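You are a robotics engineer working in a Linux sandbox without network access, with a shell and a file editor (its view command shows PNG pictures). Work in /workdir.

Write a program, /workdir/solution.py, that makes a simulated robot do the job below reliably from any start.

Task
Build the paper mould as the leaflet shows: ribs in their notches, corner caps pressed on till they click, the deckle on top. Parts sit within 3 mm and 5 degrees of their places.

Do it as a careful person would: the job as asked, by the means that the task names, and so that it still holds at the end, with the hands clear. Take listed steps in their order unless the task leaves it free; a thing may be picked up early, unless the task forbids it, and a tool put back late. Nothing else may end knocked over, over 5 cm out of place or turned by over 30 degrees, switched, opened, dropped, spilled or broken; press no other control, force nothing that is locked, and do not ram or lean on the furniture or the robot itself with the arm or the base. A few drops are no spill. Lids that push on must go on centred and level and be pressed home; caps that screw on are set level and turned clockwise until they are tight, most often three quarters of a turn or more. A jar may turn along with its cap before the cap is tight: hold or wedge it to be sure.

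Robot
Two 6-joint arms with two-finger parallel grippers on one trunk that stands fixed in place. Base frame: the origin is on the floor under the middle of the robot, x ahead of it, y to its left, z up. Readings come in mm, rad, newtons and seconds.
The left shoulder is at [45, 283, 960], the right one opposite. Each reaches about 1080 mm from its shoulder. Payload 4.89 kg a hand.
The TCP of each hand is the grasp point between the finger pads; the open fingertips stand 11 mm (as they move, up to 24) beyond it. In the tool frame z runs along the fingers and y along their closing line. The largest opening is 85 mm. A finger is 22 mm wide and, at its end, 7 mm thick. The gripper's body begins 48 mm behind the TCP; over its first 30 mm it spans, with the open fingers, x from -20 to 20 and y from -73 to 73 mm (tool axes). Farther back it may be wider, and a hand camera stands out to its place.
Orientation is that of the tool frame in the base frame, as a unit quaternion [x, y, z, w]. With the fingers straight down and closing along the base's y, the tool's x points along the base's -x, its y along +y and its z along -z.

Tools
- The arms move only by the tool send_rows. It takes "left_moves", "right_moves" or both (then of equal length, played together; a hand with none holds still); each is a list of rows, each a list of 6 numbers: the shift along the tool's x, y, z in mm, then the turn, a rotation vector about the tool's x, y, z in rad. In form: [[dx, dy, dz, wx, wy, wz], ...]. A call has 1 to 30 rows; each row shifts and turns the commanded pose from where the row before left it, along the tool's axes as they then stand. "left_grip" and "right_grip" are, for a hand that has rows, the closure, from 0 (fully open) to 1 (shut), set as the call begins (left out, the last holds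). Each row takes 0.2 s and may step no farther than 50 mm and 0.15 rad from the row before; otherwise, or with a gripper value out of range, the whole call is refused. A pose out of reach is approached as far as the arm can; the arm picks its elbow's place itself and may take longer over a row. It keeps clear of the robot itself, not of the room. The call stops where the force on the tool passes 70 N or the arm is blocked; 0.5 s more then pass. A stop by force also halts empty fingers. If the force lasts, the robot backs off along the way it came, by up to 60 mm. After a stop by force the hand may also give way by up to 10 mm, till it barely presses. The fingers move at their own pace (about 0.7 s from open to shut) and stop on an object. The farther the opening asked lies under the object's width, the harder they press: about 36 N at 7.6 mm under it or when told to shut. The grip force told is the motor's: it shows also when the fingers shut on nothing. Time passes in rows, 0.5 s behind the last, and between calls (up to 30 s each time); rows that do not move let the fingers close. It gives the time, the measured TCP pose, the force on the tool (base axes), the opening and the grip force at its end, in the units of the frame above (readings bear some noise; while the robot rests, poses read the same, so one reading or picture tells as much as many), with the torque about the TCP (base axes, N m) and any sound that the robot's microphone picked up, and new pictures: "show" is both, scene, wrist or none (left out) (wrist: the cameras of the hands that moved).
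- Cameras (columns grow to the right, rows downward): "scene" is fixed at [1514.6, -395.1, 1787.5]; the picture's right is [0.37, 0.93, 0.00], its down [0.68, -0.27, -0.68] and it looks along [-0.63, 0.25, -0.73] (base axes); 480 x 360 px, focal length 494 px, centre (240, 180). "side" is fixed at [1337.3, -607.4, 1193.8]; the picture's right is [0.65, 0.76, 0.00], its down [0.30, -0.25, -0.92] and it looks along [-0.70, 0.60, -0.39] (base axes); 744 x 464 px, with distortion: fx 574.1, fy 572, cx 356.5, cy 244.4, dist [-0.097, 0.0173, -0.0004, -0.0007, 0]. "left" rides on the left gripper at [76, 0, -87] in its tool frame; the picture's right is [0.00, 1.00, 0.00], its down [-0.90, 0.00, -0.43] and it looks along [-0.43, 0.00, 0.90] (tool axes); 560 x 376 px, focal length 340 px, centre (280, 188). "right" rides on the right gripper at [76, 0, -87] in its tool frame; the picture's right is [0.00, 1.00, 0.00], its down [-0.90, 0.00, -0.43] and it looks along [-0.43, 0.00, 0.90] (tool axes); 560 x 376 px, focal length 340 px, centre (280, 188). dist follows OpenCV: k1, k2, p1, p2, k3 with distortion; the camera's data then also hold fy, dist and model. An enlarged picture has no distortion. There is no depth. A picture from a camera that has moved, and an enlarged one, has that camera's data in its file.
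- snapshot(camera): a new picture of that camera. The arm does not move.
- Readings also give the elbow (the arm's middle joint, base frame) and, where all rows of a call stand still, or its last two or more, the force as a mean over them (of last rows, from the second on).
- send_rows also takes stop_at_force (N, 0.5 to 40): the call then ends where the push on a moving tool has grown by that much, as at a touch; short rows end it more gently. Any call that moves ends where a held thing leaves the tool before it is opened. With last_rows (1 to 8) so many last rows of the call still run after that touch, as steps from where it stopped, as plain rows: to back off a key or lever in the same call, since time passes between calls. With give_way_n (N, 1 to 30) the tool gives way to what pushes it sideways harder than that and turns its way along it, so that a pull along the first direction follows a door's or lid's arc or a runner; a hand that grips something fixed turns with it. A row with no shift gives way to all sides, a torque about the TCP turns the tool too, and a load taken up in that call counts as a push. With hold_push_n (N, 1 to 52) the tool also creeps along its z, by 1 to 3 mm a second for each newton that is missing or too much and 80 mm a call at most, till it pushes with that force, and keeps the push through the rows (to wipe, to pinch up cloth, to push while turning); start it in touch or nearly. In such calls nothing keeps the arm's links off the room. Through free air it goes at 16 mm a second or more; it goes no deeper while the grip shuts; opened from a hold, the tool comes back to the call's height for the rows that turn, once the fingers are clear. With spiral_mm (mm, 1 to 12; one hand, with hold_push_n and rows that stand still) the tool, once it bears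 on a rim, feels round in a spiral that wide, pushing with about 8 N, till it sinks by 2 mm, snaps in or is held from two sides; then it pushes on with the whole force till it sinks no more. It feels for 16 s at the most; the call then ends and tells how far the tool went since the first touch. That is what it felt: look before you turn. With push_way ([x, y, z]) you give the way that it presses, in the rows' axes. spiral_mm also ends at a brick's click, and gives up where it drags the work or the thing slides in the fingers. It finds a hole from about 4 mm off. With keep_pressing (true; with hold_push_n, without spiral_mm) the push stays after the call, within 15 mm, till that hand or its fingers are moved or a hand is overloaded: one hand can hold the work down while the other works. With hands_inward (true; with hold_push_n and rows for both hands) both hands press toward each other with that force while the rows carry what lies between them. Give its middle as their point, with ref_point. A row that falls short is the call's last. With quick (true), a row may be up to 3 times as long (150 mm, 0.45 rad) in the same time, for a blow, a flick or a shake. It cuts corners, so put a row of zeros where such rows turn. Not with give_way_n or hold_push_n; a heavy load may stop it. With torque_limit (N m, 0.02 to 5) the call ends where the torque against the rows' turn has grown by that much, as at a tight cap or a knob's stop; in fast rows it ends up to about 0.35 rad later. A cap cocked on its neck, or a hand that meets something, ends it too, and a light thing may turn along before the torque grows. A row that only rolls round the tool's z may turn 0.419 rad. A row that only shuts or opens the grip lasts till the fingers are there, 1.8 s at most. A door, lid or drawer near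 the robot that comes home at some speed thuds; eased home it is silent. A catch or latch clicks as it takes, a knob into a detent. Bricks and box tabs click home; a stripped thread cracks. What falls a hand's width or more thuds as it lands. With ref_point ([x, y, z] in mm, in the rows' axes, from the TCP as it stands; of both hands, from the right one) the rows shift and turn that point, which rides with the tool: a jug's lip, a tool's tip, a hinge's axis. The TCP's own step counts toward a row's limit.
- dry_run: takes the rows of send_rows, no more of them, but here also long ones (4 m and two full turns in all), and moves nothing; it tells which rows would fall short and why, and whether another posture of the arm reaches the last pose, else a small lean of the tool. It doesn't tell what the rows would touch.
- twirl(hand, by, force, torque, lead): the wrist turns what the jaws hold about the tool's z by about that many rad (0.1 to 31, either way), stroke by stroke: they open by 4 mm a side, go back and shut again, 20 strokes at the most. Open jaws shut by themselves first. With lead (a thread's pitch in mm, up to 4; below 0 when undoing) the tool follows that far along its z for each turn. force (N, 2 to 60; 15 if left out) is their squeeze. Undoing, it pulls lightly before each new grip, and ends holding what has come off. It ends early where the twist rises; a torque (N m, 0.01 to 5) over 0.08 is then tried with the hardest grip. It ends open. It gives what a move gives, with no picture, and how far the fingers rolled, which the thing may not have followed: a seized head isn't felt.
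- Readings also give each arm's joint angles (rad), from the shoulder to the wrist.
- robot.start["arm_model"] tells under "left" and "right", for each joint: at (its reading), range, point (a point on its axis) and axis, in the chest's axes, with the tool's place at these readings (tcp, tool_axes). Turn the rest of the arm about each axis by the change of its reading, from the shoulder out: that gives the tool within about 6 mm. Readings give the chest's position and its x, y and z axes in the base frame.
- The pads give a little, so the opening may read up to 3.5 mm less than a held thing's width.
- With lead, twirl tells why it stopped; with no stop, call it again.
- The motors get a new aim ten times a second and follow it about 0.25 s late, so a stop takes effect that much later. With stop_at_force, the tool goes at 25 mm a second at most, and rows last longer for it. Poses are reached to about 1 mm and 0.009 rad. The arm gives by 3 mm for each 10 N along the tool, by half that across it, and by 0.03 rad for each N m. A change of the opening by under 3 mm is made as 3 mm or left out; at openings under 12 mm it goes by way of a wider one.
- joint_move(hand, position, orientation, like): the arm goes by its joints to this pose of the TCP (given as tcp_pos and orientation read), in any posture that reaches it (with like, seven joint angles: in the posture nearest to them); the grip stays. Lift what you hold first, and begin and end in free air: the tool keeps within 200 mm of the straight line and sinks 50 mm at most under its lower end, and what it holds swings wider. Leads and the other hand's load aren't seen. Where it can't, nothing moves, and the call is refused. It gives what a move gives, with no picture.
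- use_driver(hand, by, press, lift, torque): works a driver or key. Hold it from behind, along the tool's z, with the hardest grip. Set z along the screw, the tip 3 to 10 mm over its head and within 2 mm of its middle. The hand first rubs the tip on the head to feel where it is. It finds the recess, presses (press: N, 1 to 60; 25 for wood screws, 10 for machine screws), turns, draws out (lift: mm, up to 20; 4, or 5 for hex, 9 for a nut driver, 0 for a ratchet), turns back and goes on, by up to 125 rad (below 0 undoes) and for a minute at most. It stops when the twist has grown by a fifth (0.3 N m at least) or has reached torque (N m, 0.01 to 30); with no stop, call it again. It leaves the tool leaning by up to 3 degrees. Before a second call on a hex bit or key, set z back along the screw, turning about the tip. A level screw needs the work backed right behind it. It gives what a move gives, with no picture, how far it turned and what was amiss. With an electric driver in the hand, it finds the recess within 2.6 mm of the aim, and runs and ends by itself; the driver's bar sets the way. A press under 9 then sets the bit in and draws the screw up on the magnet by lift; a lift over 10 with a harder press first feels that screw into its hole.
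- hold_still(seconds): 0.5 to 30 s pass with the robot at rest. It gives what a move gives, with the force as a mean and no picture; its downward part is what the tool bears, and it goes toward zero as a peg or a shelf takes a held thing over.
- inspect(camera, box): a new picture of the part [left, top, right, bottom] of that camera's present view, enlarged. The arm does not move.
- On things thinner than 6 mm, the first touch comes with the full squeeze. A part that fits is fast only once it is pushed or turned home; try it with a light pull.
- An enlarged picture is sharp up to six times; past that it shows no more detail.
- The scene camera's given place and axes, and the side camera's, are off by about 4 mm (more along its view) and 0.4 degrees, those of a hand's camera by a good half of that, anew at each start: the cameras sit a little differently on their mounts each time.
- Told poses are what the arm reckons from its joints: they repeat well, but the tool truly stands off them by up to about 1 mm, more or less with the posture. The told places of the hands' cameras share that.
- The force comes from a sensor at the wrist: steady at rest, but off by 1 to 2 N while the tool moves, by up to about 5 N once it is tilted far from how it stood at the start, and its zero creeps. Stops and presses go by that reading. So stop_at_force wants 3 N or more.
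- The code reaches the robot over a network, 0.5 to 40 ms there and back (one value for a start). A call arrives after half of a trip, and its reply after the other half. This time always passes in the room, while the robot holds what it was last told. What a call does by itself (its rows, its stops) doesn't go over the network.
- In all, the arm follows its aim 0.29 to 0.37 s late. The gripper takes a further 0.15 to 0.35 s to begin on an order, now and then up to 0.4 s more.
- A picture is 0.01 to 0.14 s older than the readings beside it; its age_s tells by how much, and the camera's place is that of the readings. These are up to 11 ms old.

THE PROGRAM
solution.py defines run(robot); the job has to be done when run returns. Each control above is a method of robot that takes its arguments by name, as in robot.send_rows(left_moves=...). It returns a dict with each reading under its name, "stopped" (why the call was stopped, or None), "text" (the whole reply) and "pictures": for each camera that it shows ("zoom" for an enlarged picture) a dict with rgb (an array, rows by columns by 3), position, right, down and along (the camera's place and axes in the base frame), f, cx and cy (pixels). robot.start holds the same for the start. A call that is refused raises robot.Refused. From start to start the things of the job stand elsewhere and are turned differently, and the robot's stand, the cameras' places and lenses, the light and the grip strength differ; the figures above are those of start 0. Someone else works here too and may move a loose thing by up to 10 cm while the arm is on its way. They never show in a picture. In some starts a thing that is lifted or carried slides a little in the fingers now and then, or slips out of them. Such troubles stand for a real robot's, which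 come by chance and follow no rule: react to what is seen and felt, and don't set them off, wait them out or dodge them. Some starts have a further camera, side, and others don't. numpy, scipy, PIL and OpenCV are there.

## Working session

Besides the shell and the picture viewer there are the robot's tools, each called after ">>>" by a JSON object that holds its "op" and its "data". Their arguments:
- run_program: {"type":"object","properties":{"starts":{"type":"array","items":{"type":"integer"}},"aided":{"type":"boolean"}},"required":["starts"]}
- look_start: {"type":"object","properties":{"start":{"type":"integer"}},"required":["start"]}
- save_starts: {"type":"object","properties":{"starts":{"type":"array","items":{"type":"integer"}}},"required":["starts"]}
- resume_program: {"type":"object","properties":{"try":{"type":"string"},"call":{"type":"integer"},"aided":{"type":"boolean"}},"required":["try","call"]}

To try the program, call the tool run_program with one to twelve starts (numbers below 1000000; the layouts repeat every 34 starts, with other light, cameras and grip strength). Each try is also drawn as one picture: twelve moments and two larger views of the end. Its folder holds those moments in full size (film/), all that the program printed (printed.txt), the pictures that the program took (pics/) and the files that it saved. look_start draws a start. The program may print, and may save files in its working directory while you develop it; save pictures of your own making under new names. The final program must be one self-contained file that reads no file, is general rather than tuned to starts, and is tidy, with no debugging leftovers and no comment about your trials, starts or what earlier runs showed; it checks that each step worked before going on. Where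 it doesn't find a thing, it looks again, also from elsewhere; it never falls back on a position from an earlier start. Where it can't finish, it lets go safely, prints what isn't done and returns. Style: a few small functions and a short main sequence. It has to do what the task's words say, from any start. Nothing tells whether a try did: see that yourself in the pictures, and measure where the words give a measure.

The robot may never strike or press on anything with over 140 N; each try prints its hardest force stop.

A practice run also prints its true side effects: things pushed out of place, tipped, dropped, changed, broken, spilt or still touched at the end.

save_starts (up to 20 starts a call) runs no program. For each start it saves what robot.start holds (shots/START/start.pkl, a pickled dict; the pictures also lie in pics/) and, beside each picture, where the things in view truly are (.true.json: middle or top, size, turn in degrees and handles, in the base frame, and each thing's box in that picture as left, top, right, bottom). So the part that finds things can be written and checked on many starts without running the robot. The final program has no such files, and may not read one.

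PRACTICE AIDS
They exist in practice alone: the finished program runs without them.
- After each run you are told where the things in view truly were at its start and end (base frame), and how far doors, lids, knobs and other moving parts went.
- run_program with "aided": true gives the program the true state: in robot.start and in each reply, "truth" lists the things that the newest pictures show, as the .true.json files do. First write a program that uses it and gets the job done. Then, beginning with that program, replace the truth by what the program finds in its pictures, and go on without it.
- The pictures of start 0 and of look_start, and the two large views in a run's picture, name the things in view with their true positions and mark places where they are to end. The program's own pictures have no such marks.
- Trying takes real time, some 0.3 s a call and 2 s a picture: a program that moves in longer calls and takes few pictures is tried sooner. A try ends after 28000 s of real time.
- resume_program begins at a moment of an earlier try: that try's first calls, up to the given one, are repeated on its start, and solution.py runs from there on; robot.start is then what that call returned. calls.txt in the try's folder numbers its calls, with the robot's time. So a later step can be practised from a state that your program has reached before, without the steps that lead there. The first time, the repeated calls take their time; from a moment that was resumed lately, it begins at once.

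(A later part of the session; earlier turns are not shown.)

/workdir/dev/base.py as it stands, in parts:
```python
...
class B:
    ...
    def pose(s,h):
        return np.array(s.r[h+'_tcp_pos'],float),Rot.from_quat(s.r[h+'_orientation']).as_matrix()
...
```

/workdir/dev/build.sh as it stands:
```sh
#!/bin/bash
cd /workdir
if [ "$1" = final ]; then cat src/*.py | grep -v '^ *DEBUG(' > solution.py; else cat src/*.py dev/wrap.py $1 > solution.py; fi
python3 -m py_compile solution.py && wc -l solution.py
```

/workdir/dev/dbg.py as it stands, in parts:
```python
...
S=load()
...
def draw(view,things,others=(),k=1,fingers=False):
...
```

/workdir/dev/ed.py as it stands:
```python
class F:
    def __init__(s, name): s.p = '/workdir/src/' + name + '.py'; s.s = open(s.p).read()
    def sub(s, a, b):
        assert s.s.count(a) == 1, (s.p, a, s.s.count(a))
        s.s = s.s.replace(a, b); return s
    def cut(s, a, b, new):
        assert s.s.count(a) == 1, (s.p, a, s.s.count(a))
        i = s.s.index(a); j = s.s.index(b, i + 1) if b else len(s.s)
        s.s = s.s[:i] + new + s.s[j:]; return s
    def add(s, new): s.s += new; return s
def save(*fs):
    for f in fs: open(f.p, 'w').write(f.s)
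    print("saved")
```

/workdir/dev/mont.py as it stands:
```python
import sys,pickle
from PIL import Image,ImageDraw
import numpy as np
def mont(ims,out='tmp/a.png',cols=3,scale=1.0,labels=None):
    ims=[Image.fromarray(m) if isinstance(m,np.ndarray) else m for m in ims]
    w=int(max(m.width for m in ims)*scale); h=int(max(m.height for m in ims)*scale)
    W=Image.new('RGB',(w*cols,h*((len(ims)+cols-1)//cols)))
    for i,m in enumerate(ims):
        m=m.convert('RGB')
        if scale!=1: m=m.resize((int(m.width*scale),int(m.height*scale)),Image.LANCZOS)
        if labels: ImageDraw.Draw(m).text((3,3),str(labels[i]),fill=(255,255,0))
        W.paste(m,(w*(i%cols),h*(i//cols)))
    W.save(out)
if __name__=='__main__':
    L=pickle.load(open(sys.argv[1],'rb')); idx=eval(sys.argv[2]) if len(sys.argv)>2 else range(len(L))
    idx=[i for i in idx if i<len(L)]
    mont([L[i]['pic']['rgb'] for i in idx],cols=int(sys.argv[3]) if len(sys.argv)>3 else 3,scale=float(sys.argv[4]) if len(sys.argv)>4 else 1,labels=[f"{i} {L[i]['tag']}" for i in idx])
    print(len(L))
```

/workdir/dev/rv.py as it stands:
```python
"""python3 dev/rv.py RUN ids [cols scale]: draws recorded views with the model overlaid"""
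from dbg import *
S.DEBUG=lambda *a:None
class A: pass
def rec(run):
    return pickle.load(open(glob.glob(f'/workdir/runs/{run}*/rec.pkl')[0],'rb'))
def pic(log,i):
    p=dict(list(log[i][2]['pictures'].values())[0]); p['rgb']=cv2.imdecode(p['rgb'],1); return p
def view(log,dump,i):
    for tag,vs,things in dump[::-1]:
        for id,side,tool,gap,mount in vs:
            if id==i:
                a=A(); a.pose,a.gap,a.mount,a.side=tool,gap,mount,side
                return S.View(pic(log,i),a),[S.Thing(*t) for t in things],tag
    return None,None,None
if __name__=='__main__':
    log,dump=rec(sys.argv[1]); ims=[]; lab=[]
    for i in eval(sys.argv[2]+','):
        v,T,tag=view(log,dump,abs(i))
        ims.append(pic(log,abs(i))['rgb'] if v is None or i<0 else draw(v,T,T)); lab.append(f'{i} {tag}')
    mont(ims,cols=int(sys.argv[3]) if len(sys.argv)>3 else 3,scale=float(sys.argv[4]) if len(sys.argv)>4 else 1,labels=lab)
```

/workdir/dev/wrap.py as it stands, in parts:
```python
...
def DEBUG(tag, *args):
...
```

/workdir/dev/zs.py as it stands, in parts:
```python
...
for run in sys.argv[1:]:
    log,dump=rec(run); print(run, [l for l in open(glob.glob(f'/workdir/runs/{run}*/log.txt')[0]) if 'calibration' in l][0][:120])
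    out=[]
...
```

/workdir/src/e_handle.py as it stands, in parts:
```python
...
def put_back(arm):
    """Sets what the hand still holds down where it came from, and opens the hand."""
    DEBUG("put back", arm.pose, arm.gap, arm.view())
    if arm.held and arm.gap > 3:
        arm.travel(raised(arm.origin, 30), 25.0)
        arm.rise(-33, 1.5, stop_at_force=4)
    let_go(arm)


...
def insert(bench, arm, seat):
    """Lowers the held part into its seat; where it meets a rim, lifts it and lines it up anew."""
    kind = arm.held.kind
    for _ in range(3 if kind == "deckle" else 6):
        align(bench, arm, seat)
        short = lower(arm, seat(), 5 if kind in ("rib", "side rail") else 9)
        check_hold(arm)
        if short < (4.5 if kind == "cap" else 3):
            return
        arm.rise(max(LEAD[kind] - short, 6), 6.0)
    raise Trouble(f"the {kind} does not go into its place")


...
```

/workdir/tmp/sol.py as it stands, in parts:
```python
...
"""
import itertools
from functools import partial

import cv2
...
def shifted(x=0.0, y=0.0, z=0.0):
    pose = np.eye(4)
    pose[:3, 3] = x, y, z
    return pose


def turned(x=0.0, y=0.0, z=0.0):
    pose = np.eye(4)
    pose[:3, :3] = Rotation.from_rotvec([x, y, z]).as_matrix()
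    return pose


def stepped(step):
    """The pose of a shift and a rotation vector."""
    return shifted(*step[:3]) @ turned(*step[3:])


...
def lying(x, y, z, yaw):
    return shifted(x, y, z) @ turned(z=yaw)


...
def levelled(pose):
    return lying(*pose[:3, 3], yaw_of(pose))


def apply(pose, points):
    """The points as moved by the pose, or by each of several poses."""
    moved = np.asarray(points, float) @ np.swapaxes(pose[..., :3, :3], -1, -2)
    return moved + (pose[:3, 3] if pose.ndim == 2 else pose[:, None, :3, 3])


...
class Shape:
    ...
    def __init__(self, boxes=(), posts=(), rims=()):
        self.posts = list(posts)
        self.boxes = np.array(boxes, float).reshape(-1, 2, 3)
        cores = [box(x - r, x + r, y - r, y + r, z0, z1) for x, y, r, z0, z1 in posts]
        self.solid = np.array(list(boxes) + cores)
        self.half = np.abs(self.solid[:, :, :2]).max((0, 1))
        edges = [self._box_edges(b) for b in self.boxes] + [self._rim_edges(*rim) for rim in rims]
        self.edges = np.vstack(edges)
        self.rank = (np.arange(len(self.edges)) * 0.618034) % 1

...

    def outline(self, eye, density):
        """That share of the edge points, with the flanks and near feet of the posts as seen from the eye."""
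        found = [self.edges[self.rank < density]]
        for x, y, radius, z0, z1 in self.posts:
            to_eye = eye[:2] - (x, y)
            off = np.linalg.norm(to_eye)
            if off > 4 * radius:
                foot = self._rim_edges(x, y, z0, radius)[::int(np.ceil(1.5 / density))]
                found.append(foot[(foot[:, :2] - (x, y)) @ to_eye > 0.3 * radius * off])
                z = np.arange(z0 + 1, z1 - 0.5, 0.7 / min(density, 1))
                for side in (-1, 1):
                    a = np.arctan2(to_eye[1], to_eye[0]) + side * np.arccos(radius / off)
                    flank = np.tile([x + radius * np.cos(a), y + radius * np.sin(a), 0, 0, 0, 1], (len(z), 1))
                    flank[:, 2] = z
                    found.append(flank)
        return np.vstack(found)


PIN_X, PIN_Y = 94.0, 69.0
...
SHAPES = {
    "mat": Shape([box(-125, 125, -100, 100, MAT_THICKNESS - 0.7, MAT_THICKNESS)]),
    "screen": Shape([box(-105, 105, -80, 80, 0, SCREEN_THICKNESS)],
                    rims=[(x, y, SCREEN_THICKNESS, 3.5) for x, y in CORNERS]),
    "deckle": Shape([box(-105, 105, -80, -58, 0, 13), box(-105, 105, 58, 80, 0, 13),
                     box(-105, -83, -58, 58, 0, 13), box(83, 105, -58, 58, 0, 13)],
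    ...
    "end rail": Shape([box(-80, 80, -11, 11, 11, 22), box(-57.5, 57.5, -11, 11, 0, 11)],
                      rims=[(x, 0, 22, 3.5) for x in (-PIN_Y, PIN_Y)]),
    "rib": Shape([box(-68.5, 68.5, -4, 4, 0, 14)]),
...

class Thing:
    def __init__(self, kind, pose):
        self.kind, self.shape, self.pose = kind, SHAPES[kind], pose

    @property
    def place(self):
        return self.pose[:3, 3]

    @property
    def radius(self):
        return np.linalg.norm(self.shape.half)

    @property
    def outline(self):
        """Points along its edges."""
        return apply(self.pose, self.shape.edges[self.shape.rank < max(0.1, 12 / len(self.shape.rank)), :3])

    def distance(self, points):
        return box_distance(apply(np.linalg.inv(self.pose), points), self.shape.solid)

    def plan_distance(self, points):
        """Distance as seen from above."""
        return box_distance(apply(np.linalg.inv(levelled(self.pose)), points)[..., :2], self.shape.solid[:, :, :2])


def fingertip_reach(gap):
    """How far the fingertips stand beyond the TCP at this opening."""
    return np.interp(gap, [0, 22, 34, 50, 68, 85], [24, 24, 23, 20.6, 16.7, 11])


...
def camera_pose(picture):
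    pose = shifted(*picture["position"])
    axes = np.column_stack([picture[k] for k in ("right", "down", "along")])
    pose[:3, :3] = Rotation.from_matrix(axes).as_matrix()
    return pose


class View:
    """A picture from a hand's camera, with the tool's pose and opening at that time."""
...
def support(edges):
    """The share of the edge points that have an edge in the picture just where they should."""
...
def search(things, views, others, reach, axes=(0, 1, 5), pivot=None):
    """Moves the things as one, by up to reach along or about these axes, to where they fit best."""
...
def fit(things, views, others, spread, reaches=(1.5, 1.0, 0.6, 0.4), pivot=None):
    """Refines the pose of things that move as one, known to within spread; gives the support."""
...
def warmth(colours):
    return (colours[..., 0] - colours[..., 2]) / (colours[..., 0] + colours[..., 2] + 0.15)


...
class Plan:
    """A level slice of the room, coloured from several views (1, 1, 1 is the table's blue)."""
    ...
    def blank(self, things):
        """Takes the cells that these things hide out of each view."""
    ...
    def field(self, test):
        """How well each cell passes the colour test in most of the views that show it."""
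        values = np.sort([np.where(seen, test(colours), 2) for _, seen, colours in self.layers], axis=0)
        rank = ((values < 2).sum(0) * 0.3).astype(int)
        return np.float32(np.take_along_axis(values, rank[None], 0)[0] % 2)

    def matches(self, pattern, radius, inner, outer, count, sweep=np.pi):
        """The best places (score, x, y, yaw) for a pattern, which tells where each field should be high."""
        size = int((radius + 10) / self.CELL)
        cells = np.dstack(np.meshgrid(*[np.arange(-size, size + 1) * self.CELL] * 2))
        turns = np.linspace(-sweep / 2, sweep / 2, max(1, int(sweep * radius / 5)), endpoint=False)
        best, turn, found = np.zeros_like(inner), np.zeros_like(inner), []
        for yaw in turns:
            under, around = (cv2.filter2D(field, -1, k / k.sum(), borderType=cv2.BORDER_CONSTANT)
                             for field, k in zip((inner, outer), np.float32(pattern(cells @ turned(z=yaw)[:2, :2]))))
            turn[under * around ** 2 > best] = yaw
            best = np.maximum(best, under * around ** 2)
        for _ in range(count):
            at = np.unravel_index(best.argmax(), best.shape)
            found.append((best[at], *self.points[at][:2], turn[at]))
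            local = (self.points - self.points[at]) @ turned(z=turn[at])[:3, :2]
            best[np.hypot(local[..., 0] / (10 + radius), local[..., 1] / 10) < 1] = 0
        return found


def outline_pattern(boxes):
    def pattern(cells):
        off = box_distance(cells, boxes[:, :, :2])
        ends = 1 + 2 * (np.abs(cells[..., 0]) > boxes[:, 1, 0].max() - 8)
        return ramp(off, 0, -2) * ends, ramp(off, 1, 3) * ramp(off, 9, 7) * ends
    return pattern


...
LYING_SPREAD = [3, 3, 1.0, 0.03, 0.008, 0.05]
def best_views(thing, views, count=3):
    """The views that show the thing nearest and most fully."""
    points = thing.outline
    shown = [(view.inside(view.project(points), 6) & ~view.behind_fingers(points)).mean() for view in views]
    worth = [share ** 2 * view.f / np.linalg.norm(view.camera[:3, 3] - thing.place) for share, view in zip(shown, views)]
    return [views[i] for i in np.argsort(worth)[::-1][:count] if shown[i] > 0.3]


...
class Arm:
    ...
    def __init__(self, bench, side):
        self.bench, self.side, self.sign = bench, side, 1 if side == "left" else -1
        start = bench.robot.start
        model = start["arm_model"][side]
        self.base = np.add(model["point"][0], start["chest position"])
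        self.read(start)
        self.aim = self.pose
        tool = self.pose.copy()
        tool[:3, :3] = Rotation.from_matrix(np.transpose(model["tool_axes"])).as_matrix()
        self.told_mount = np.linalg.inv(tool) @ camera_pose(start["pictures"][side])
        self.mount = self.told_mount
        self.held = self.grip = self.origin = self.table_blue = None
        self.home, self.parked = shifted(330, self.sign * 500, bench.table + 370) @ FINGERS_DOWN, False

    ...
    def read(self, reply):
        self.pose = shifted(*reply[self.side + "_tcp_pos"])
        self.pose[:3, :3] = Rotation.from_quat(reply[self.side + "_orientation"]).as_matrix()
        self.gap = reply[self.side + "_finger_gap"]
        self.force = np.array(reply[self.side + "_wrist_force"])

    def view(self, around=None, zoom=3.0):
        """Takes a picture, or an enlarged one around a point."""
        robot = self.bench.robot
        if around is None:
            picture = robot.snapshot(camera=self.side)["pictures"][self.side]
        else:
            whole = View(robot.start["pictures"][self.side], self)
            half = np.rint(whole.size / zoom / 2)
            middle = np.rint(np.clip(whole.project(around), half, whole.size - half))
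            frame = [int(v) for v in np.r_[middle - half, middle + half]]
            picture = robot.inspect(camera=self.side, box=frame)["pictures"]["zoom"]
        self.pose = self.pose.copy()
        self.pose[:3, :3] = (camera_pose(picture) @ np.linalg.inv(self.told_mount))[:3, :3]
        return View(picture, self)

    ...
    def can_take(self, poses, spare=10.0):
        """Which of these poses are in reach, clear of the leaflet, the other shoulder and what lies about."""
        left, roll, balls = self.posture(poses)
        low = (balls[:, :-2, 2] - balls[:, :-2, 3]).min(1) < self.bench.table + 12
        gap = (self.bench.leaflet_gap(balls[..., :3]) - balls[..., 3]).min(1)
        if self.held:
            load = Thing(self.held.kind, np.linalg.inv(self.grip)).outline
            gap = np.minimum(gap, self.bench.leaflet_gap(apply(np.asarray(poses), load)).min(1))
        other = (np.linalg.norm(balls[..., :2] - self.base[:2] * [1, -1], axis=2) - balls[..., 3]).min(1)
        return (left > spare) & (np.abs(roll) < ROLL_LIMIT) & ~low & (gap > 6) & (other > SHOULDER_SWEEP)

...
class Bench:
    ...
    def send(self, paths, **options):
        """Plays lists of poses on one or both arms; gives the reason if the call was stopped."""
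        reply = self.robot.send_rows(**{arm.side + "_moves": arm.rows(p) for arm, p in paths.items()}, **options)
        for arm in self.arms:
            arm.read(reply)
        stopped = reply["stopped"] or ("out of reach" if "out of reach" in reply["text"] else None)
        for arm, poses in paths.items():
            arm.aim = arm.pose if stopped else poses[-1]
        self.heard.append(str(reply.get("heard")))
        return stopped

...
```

View /workdir/tmp/a.png

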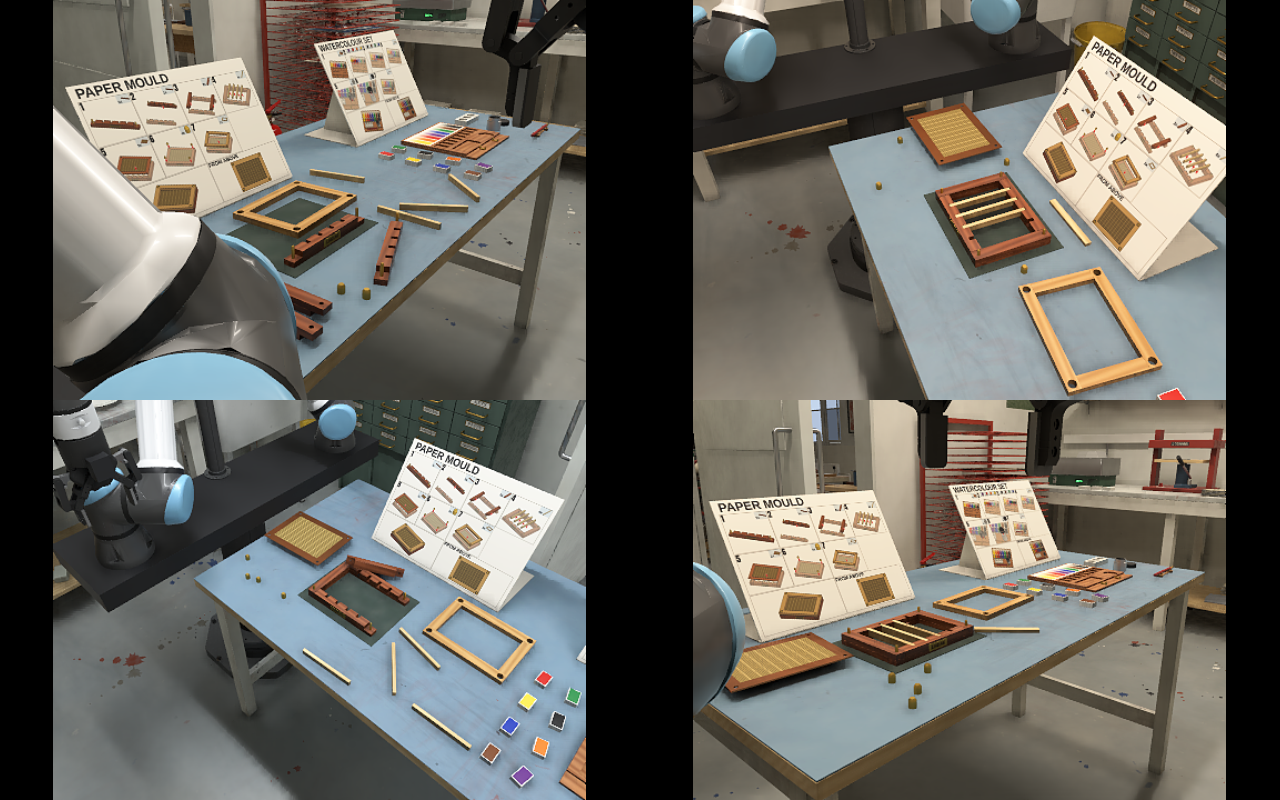

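```bash
cd /workdir; cp -r src src_023; cd dev; python3 - <<'EOF'
from ed import *
a=F('a_geom'); g=F('b_gfind'); c=F('c_arm'); d=F('d_bench'); e=F('e_handle'); f=F('f_main')
a.sub("import itertools\nfrom functools import partial\n","import copy\nimport itertools\nfrom functools import lru_cache, partial\n")
a.sub('''def apply(pose, points):''','''def leans(pose):
    return np.linalg.norm(pose[:2, 2]) > 0.05


def settled(pose):
    """The pose made level, unless it plainly leans."""
    return pose if leans(pose) else levelled(pose)


def apply(pose, points):''')
a.sub('''        self.half = np.abs(self.solid[:, :, :2]).max((0, 1))
''','''        self.half, self.frame = np.abs(self.solid[:, :, :2]).max((0, 1)), np.eye(4)
''')
a.sub('''    def outline(self, eye, density):''','''    @lru_cache(maxsize=None)
    def rolled(self, quarters):
        """The shape as it lies after so many quarter turns about its length; frame leads from this one to it."""
        turn, shape = turned(x=quarters * np.pi / 2), copy.copy(self)
        if quarters:
            corners = apply(turn, self.boxes.reshape(-1, 3))
            shape.frame = shifted(0, -(corners.min(0) + corners.max(0))[1] / 2, -corners.min(0)[2]) @ turn
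            shape.boxes, shape.solid = (np.sort(apply(shape.frame, b), axis=1) for b in (self.boxes, self.solid))
            shape.edges = np.c_[apply(shape.frame, self.edges[:, :3]), apply(turn, self.edges[:, 3:])]
            shape.posts = []
        return shape

    def outline(self, eye, density):''')
a.sub("rims=[(x, 0, 22, 3.5) for x in (-PIN_Y, PIN_Y)]),","rims=[(x, 0, z, 3.5) for x in (-PIN_Y, PIN_Y) for z in (11, 22)]),")
a.cut('''

class Thing:''','''    @property
    def place(self):''','''SECTIONS = {"side rail": (22, 22), "end rail": (22, 22), "rib": (8, 14), "cap": (13, 11), "deckle": (22, 13)}


class Thing:
    """Something of a known kind at a pose; roll counts the quarter turns by which it has fallen over."""

    def __init__(self, kind, pose, roll=0):
        self.kind, self.pose, self.roll = kind, pose, roll

    def at(self, pose):
        return Thing(self.kind, pose, self.roll)

    @property
    def shape(self):
        return SHAPES[self.kind].rolled(self.roll)

    @property
    def width(self):
        return SECTIONS[self.kind][self.roll % 2]

    @property
    def height(self):
        return SECTIONS[self.kind][1 - self.roll % 2]

''')
a.sub('''

def fingertip_reach(gap):''','''
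    def top_at(self, points):
        """The height of its top over each of the points, or 0 where it is not there."""
        local, solid = apply(np.linalg.inv(levelled(self.pose)), points)[..., None, :2], self.shape.solid
        over = ((local >= solid[:, 0, :2]) & (local <= solid[:, 1, :2])).all(-1)
        return (over * (self.place[2] + solid[:, 1, 2])).max(-1)


def fingertip_reach(gap):''')
g.sub('''    def matches(self, pattern''','''    def unseen(self):
        return ~np.any([seen for _, seen, _ in self.layers], axis=0)

    def matches(self, pattern''')
g.add('''

# The ways in which a bar can come to lie: quarter turns about its length, and whether end for end.
LIES = {"side rail": list(itertools.product((0, 1, 3), (0, 1))), "end rail": [(0, 0), (1, 0), (1, 1), (2, 0)],
        "rib": [(0, 0), (1, 0)]}
FALLEN_SPREAD = [5, 5, 4, 0.15, 0.08, 0.05]


def resting_pose(bar, others, table):
    """How the bar would come to rest if it were let down on to the table and the other things."""
    level = levelled(bar.pose)
    along = np.linspace(-1, 1, 61) * (bar.shape.half[0] - 1)
    lines = apply(level, [[[x, s * (bar.width / 2 - 2), 0] for x in along] for s in (-1, 0, 1)])
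    floor = np.max([other.top_at(lines).max(0) for other in others] + [along * 0 + table], axis=0)
    floor -= [min(b[0, 2] for b in bar.shape.boxes if b[0, 0] <= x <= b[1, 0]) for x in along]
    slopes = np.linspace(-0.6, 0.6, 241)
    heights = (floor - slopes[:, None] * along).max(1) + 0.01 * np.abs(slopes)
    return shifted(z=heights.min() - level[2, 3]) @ level @ turned(y=-np.arctan(slopes[heights.argmin()]))


def recognise_fallen(kind, x, y, yaw, views, others, table):
    """Fits a bar near this place in all the ways it can lie; gives the best support and that bar."""
    trials = []
    for roll, flip in LIES[kind]:
        bar = Thing(kind, lying(x, y, table, yaw + flip * np.pi), roll)
        chosen = best_views(bar, views, 4)
        for reach in (6.0, 3.0):
            bar.pose = resting_pose(bar, others, table)
            search([bar], chosen, others, reach)
        lifted = bar.place[2] > table + 3.5
        if lifted:
            search([bar], chosen, others, 6.0, (1, 2, 4))
        trials.append((fit([bar], chosen, others, FALLEN_SPREAD if lifted else LYING_SPREAD, (2.5, 2, 1.5, 1, 0.6)), bar))
    DEBUG("lies", [(t[1].roll, t[0]) for t in trials], max(trials, key=lambda trial: trial[0])[1].pose)
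    return max(trials, key=lambda trial: trial[0])


def find_fallen(kind, near, views, others, table):
    """The likeliest bar of this kind round a point, however it lies and on whatever, with its support."""
    places = []
    for height in (6, 18, 30):
        plan = Plan(views, (*near[:2], table + height), (220, 220))
        plan.blank([other for other in others if other.kind != "mat"])
        warm, shape = plan.field(is_part), SHAPES[kind].rolled(int(kind == "rib"))
        for solid in (SHAPES[kind].solid, shape.solid)[:1 + (kind == "rib")]:
            places += plan.matches(outline_pattern(solid), np.linalg.norm(shape.half), warm + np.float32(0.35 * plan.unseen()),
                                   1 - warm, 2)
    places = sorted(place for place in places if place[0] > 0.4)[::-1][:4]
    DEBUG("places", places)
    return max([recognise_fallen(kind, *place[1:], views, others, table) for place in places] + [(0, None)],
               key=lambda trial: trial[0])
''')
c.sub("load = Thing(self.held.kind, np.linalg.inv(self.grip)).outline","load = self.held.at(np.linalg.inv(self.grip)).outline")
save(a,g,c)
EOF
cd ..; dev/build.sh; cd dev; cat dbg.py | head -40; cat > fallen.py <<'EOF'
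"""rebuilds the near views after a setback from a recorded run"""
from rv import *
import re
def P(*a):
    print(*[f"{x:.2f}" if isinstance(x,float) else (f"{x[:3,3].round(1)}{S.Rotation.from_matrix(x[:3,:3]).as_euler('xyz',degrees=True).round(1)}" if isinstance(x,np.ndarray) else (re.sub(r'np\.float\d+\(([-\d]+\.?\d?\d?)[\de-]*\)|(\d\.\d\d)\d+',r'\1\2',str(x)))) for x in a])
def views_of(log,dump,ids):
    out=[]
    for i in ids:
        side=log[i][1]['camera']; j=max(k for k in range(i) if log[k][0]=='send_rows'); r=log[j][2]
        mount=[v[4] for t,vs,th in dump for v in vs if v[1]==side][-1]
        st=log[0][2]; m=st['arm_model'][side]; tool=S.shifted(*st[side+'_tcp_pos']); tool[:3,:3]=S.Rotation.from_matrix(np.transpose(m['tool_axes'])).as_matrix()
        told=np.linalg.inv(tool)@S.camera_pose(st['pictures'][side])
        a=A(); a.side=side; a.mount=mount; a.gap=r[side+'_finger_gap']; a.pose=S.shifted(*r[side+'_tcp_pos']); p=pic(log,i)
        a.pose[:3,:3]=(S.camera_pose(p)@np.linalg.inv(told))[:3,:3]
        px=np.vstack([pic(log,k)['rgb'].reshape(-1,3)[::7] for k in range(1,20) if log[k][0]=='snapshot' and log[k][1]['camera']==side]).astype(float)
        a.table_blue=np.median(px[S.warmth(px/150)<np.percentile(S.warmth(px/150),12)],0)
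        v=S.View(p,a); v.id=i; out.append(v)
    return out
def cases(run):
    log,dump=rec(run); L=open(glob.glob(f'/workdir/runs/{run}*/log.txt')[0]).read().split('\n')
    for n,l in enumerate(L):
        if ' TROUBLE ' in l and ('left the tool' in l or 'lost' in l or 'does not go' in l):
            g=[m for m in L[:n] if ' gripped ' in m][-1]; kind=re.search(r'<([a-z ]+) \[',g)[1]
            fr=[m for m in L[n:] if re.match(r'#\d+ (frame|loose) ',m)][0]; i0=int(re.match(r'#(\d+)',fr)[1])
            pb=[m for m in L[n:] if 'put back' in m][0]; ip=int(re.match(r'#(\d+)',pb)[1])
            if ' loose ' in fr: i0=ip
            ids=[i for i in range(i0+1,i0+30) if log[i][0]=='snapshot'][:4]
            ds=[d for d in dump if max(v[0] for v in d[1])<=i0][-1]
            things=[S.Thing(*t) for t in ds[2]]
            near=np.array(re.search(r'P\[([^\]]*)\]',pb)[1].split(),float)
            if ' loose ' in fr: things.remove(min([t for t in things if t.kind==kind],key=lambda t:np.linalg.norm(t.place-near)))
            table=np.median([t.place[2] for t in things if t.kind in('cap','deckle','rib')])
            mat=S.Thing('mat',S.shifted(*np.array(re.search(r'calibration \S+ P\[([^\]]*)\]','\n'.join(L))[1].split(),float)))
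            yield kind,near,views_of(log,dump,ids),things+[mat],mat.place[2]
if __name__=='__main__':
    S.DEBUG=P; ims=[]
    import time
    for run in sys.argv[1:]:
        for kind,near,views,things,table in list(cases(run))[:3]:
            if kind not in S.LIES: continue
            print('==',run,kind,near,[v.id for v in views]); t0=time.time()
            s,bar=S.find_fallen(kind,near,views,things,table)
            P('->',s,bar and bar.roll,bar and bar.pose,time.time()-t0)
            v=S.best_views(bar,views,1)[0] if bar else views[0]
            ims.append(draw(v,[bar] if bar else [],things))
    mont(ims,cols=3,scale=0.9)
EOF
python3 fallen.py 022_start123 023_start129 023_start131 023_start133
```

```text
saved
1810 solution.py
import sys,pickle,glob,os
sys.path.insert(0,'/workdir/dev')
from mont import mont
def load(*names):
    src=''.join(open(f).read() for f in sorted(glob.glob('/workdir/src/*.py')))
    open('/workdir/tmp/sol.py','w').write(src)
    sys.path.insert(0,'/workdir/tmp')
    import sol
    return sol
S=load()
import numpy as np, cv2
np.set_printoptions(precision=2,suppress=True,linewidth=200)
def draw(view,things,others=(),k=1,fingers=False):
    im=cv2.resize(np.clip(view.rgb,0,255).astype(np.uint8),None,fx=k,fy=k,interpolation=cv2.INTER_CUBIC)
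    for t in things:
        for e in S.edges_in([t],[view],others):
            e.measure(0.5); off,w=e.nearest()
            px=(view.project(S.apply(t.pose,e.points))+0.5)*k-0.5
            for p,o,ww in zip(px,off,w):
                ok=ww>0.2 and abs(o)<max(0.9,0.35*e.scale)
                cv2.circle(im,(int(p[0]*16),int(p[1]*16)),12,(0,255,0) if ok else (255,0,255),-1,cv2.LINE_AA,4)
    if fingers:
        sh=S.Shape(list(S.finger_boxes(view.gap)))
        for p in (view.project(S.apply(view.tool,sh.edges[:,:3]))+0.5)*k-0.5:
            if abs(p).max()<3000: cv2.circle(im,(int(p[0]*16),int(p[1]*16)),8,(0,255,255),-1,cv2.LINE_AA,4)
    return imTraceback (most recent call last):
  File "/workdir/dev/fallen.py", line 39, in <module>
    for kind,near,views,things,table in list(cases(run))[:3]:
                                        ~~~~^^^^^^^^^^^^
  File "/workdir/dev/fallen.py", line 34, in cases
    yield kind,near,views_of(log,dump,ids),things+[mat],mat.place[2]
                    ~~~~~~~~^^^^^^^^^^^^^^
  File "/workdir/dev/fallen.py", line 10, in views_of
    mount=[v[4] for t,vs,th in dump for v in vs if v[1]==side][-1]
          ~~~~~~~~~~~~~~~~~~~~~~~~~~~~~~~~~~~~~~~~~~~~~~~~~~~~^^^^
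IndexError: list index out of range
```

```bash
cd /workdir/dev; python3 - <<'EOF'
s=open('fallen.py').read()
s=s.replace("        mount=[v[4] for t,vs,th in dump for v in vs if v[1]==side][-1]\n","")
s=s.replace("        a=A(); a.side=side; a.mount=mount;","        st6=np.array(re.findall(r'\\[([^\\]\\[]*\\|[^\\]]*)\\]',CAL)[side=='right'].replace('|',' ').split(),float)*[1,1,1,.001,.001,.001]\n        mount=([told@S.stepped(st6)]+[v[4] for t,vs,th in dump for v in vs if v[1]==side])[-1]\n        a=A(); a.side=side; a.mount=mount;")
s=s.replace("    for n,l in enumerate(L):\n","    global CAL; CAL=[l for l in L if ' calibration ' in l][0]\n    for n,l in enumerate(L):\n",1)
open('fallen.py','w').write(s)
EOF
python3 fallen.py 022_start123 023_start129 023_start131 023_start133
```

```text
Traceback (most recent call last):
  File "/workdir/dev/fallen.py", line 41, in <module>
    for kind,near,views,things,table in list(cases(run))[:3]:
                                        ~~~~^^^^^^^^^^^^
  File "/workdir/dev/fallen.py", line 26, in cases
    fr=[m for m in L[n:] if re.match(r'#\d+ (frame|loose) ',m)][0]; i0=int(re.match(r'#(\d+)',fr)[1])
       ~~~~~~~~~~~~~~~~~~~~~~~~~~~~~~~~~~~~~~~~~~~~~~~~~~~~~~~~^^^
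IndexError: list index out of range
```

View /workdir/tmp/a.png

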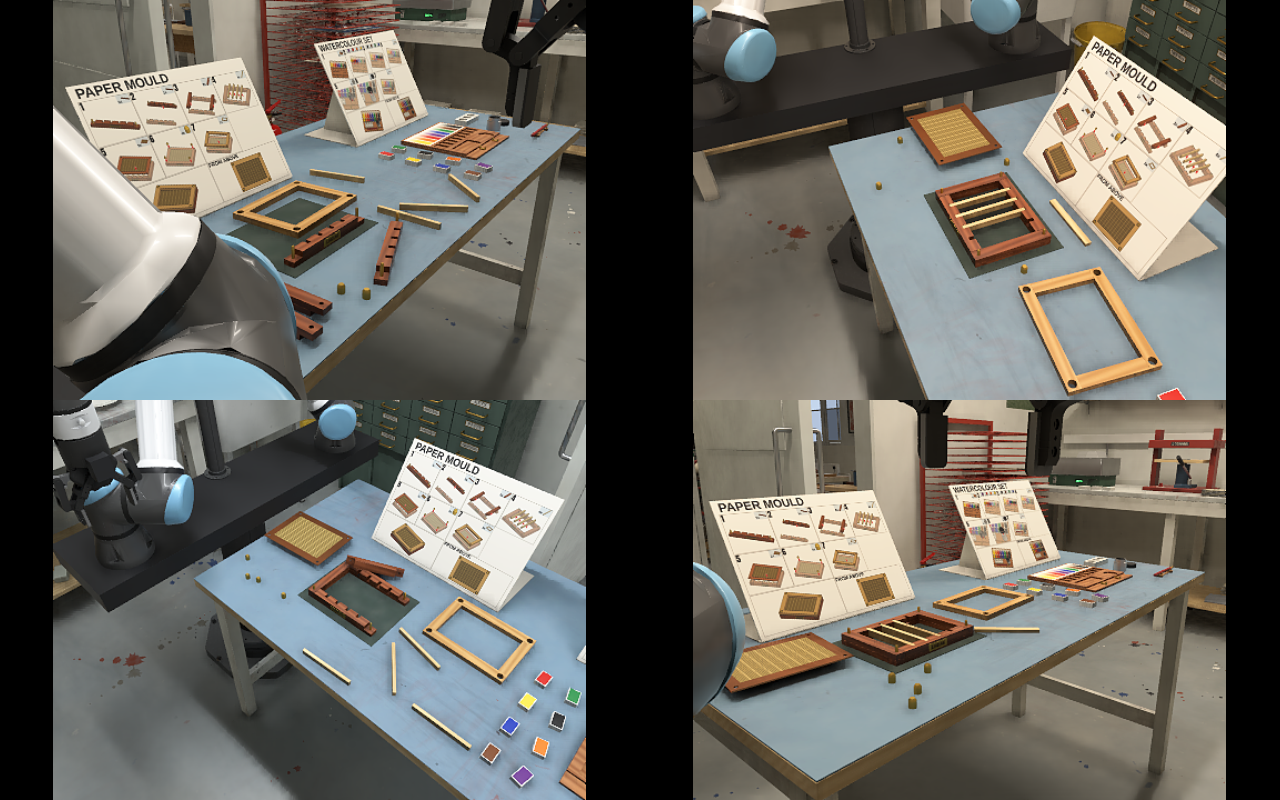

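```bash
cd /workdir; ls; wc -l src/*.py; ls dev; cat dev/build.sh; cat dev/wrap.py
```

```text
__pycache__
dev
pics
runs
shots
solution.py
src
src_023
start0
tmp
  255 src/a_geom.py
  164 src/b_fit.py
  218 src/b_gfind.py
  192 src/c_arm.py
  187 src/d_bench.py
  409 src/e_handle.py
  332 src/f_main.py
 1757 total
base.py
build.sh
calls.py
dbg.py
drift.py
ed.py
fake.py
fallen.py
lay.py
mont.py
near.py
odd.py
p1.py
p2.py
p3.py
p4.py
p5.py
p6.py
p7.py
rec.py
rv.py
sum.py
sv.py
t1.py
t2.py
t20.py
t21.py
t22.py
t3.py
t4.py
t5.py
t6.py
t7.py
t8.py
t9.py
wrap.py
zs.py
#!/bin/bash
cd /workdir
if [ "$1" = final ]; then cat src/*.py | grep -v '^ *DEBUG(' > solution.py; else cat src/*.py dev/wrap.py $1 > solution.py; fi
python3 -m py_compile solution.py && wc -l solution.py


# ======== dev wrapper
import pickle, traceback, time
np.set_printoptions(precision=2, suppress=True, linewidth=220)
_D = {"bench": None, "n": 0, "rec": None, "dump": []}
def _fmt(a):
    if isinstance(a, Thing): return f"<{a.kind} {a.place.round(1)} {np.degrees(yaw_of(a.pose)):.1f}>"
    if isinstance(a, View): return f"v{a.id}"
    if isinstance(a, np.ndarray) and a.shape == (4, 4): return f"P{a[:3,3].round(1)}{Rotation.from_matrix(a[:3,:3]).as_euler('xyz',degrees=True).round(1)}"
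    if isinstance(a, np.ndarray) and a.shape == (6,): return f"[{a[0]:.2f} {a[1]:.2f} {a[2]:.2f}|{a[3]*1e3:.0f} {a[4]*1e3:.0f} {a[5]*1e3:.1f}]"
    if isinstance(a, (list, tuple)): return "(" + " ".join(_fmt(x) for x in a) + ")"
    if isinstance(a, (float, np.floating)): return f"{a:.2f}"
    return str(a).replace("\n", " ")
_vinit = View.__init__
def _vi(self, picture, arm):
    _vinit(self, picture, arm)
    self.id = len(_D["rec"].log) - 1 if _D["rec"] else -1
View.__init__ = _vi
def DEBUG(tag, *args):
    if tag == "bench": _D["bench"] = args[0]; return
    b = _D["bench"]
    if tag == "trials": args = (args[0], " ".join(f"{t[0]:.2f}/{t[1]:.2f}" for t in args[1]))
    if tag == "built": args = args[1:]
    views = [v for a in args for v in (a if isinstance(a, list) else [a]) if isinstance(v, View)]
    if views and b:
        _D["dump"].append((tag, [(v.id, v.arm.side, v.tool, v.gap, v.arm.mount) for v in views], [(t.kind, t.pose) for t in b.parts]))
    print(f"#{len(_D['rec'].log) - 1}", tag, *[_fmt(a) for a in args], file=_D["out"], flush=True)
class Recorder:
    def __init__(s, robot):
        s._r = robot; s.start = robot.start; s.Refused = robot.Refused; s.log = []; s.keep('start', {}, robot.start)
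    def keep(s, n, kw, r):
        r = dict(r)
        r['pictures'] = {k: {**p, 'rgb': cv2.imencode('.png', np.asarray(p['rgb']))[1]} for k, p in (r.get('pictures') or {}).items()}
        s.log.append((n, kw, r))
    def __getattr__(s, name):
        f = getattr(s._r, name)
        def call(**kw):
            r = f(**kw); s.keep(name, kw, r)
            if r.get("stopped") and "stop_at_force" not in kw: DEBUG("STOPPED", r["stopped"])
            for line in r["text"].split("\n"):
                if "sound" in line or "heard" in line: DEBUG("SOUND", line)
            return r
        return call
_run = run
def run(robot):
    _D["rec"] = Recorder(robot); _D["out"] = open("log.txt", "w"); t0 = time.time()
    try:
        _run(_D["rec"])
    except Exception:
        DEBUG("CRASH", traceback.format_exc()); print(traceback.format_exc()[-400:])
    DEBUG("end", _D["rec"].log[-1][2].get("t"), time.time() - t0, time.process_time())
    pickle.dump((_D["rec"].log, _D["dump"]), open("rec.pkl", "wb"))
```

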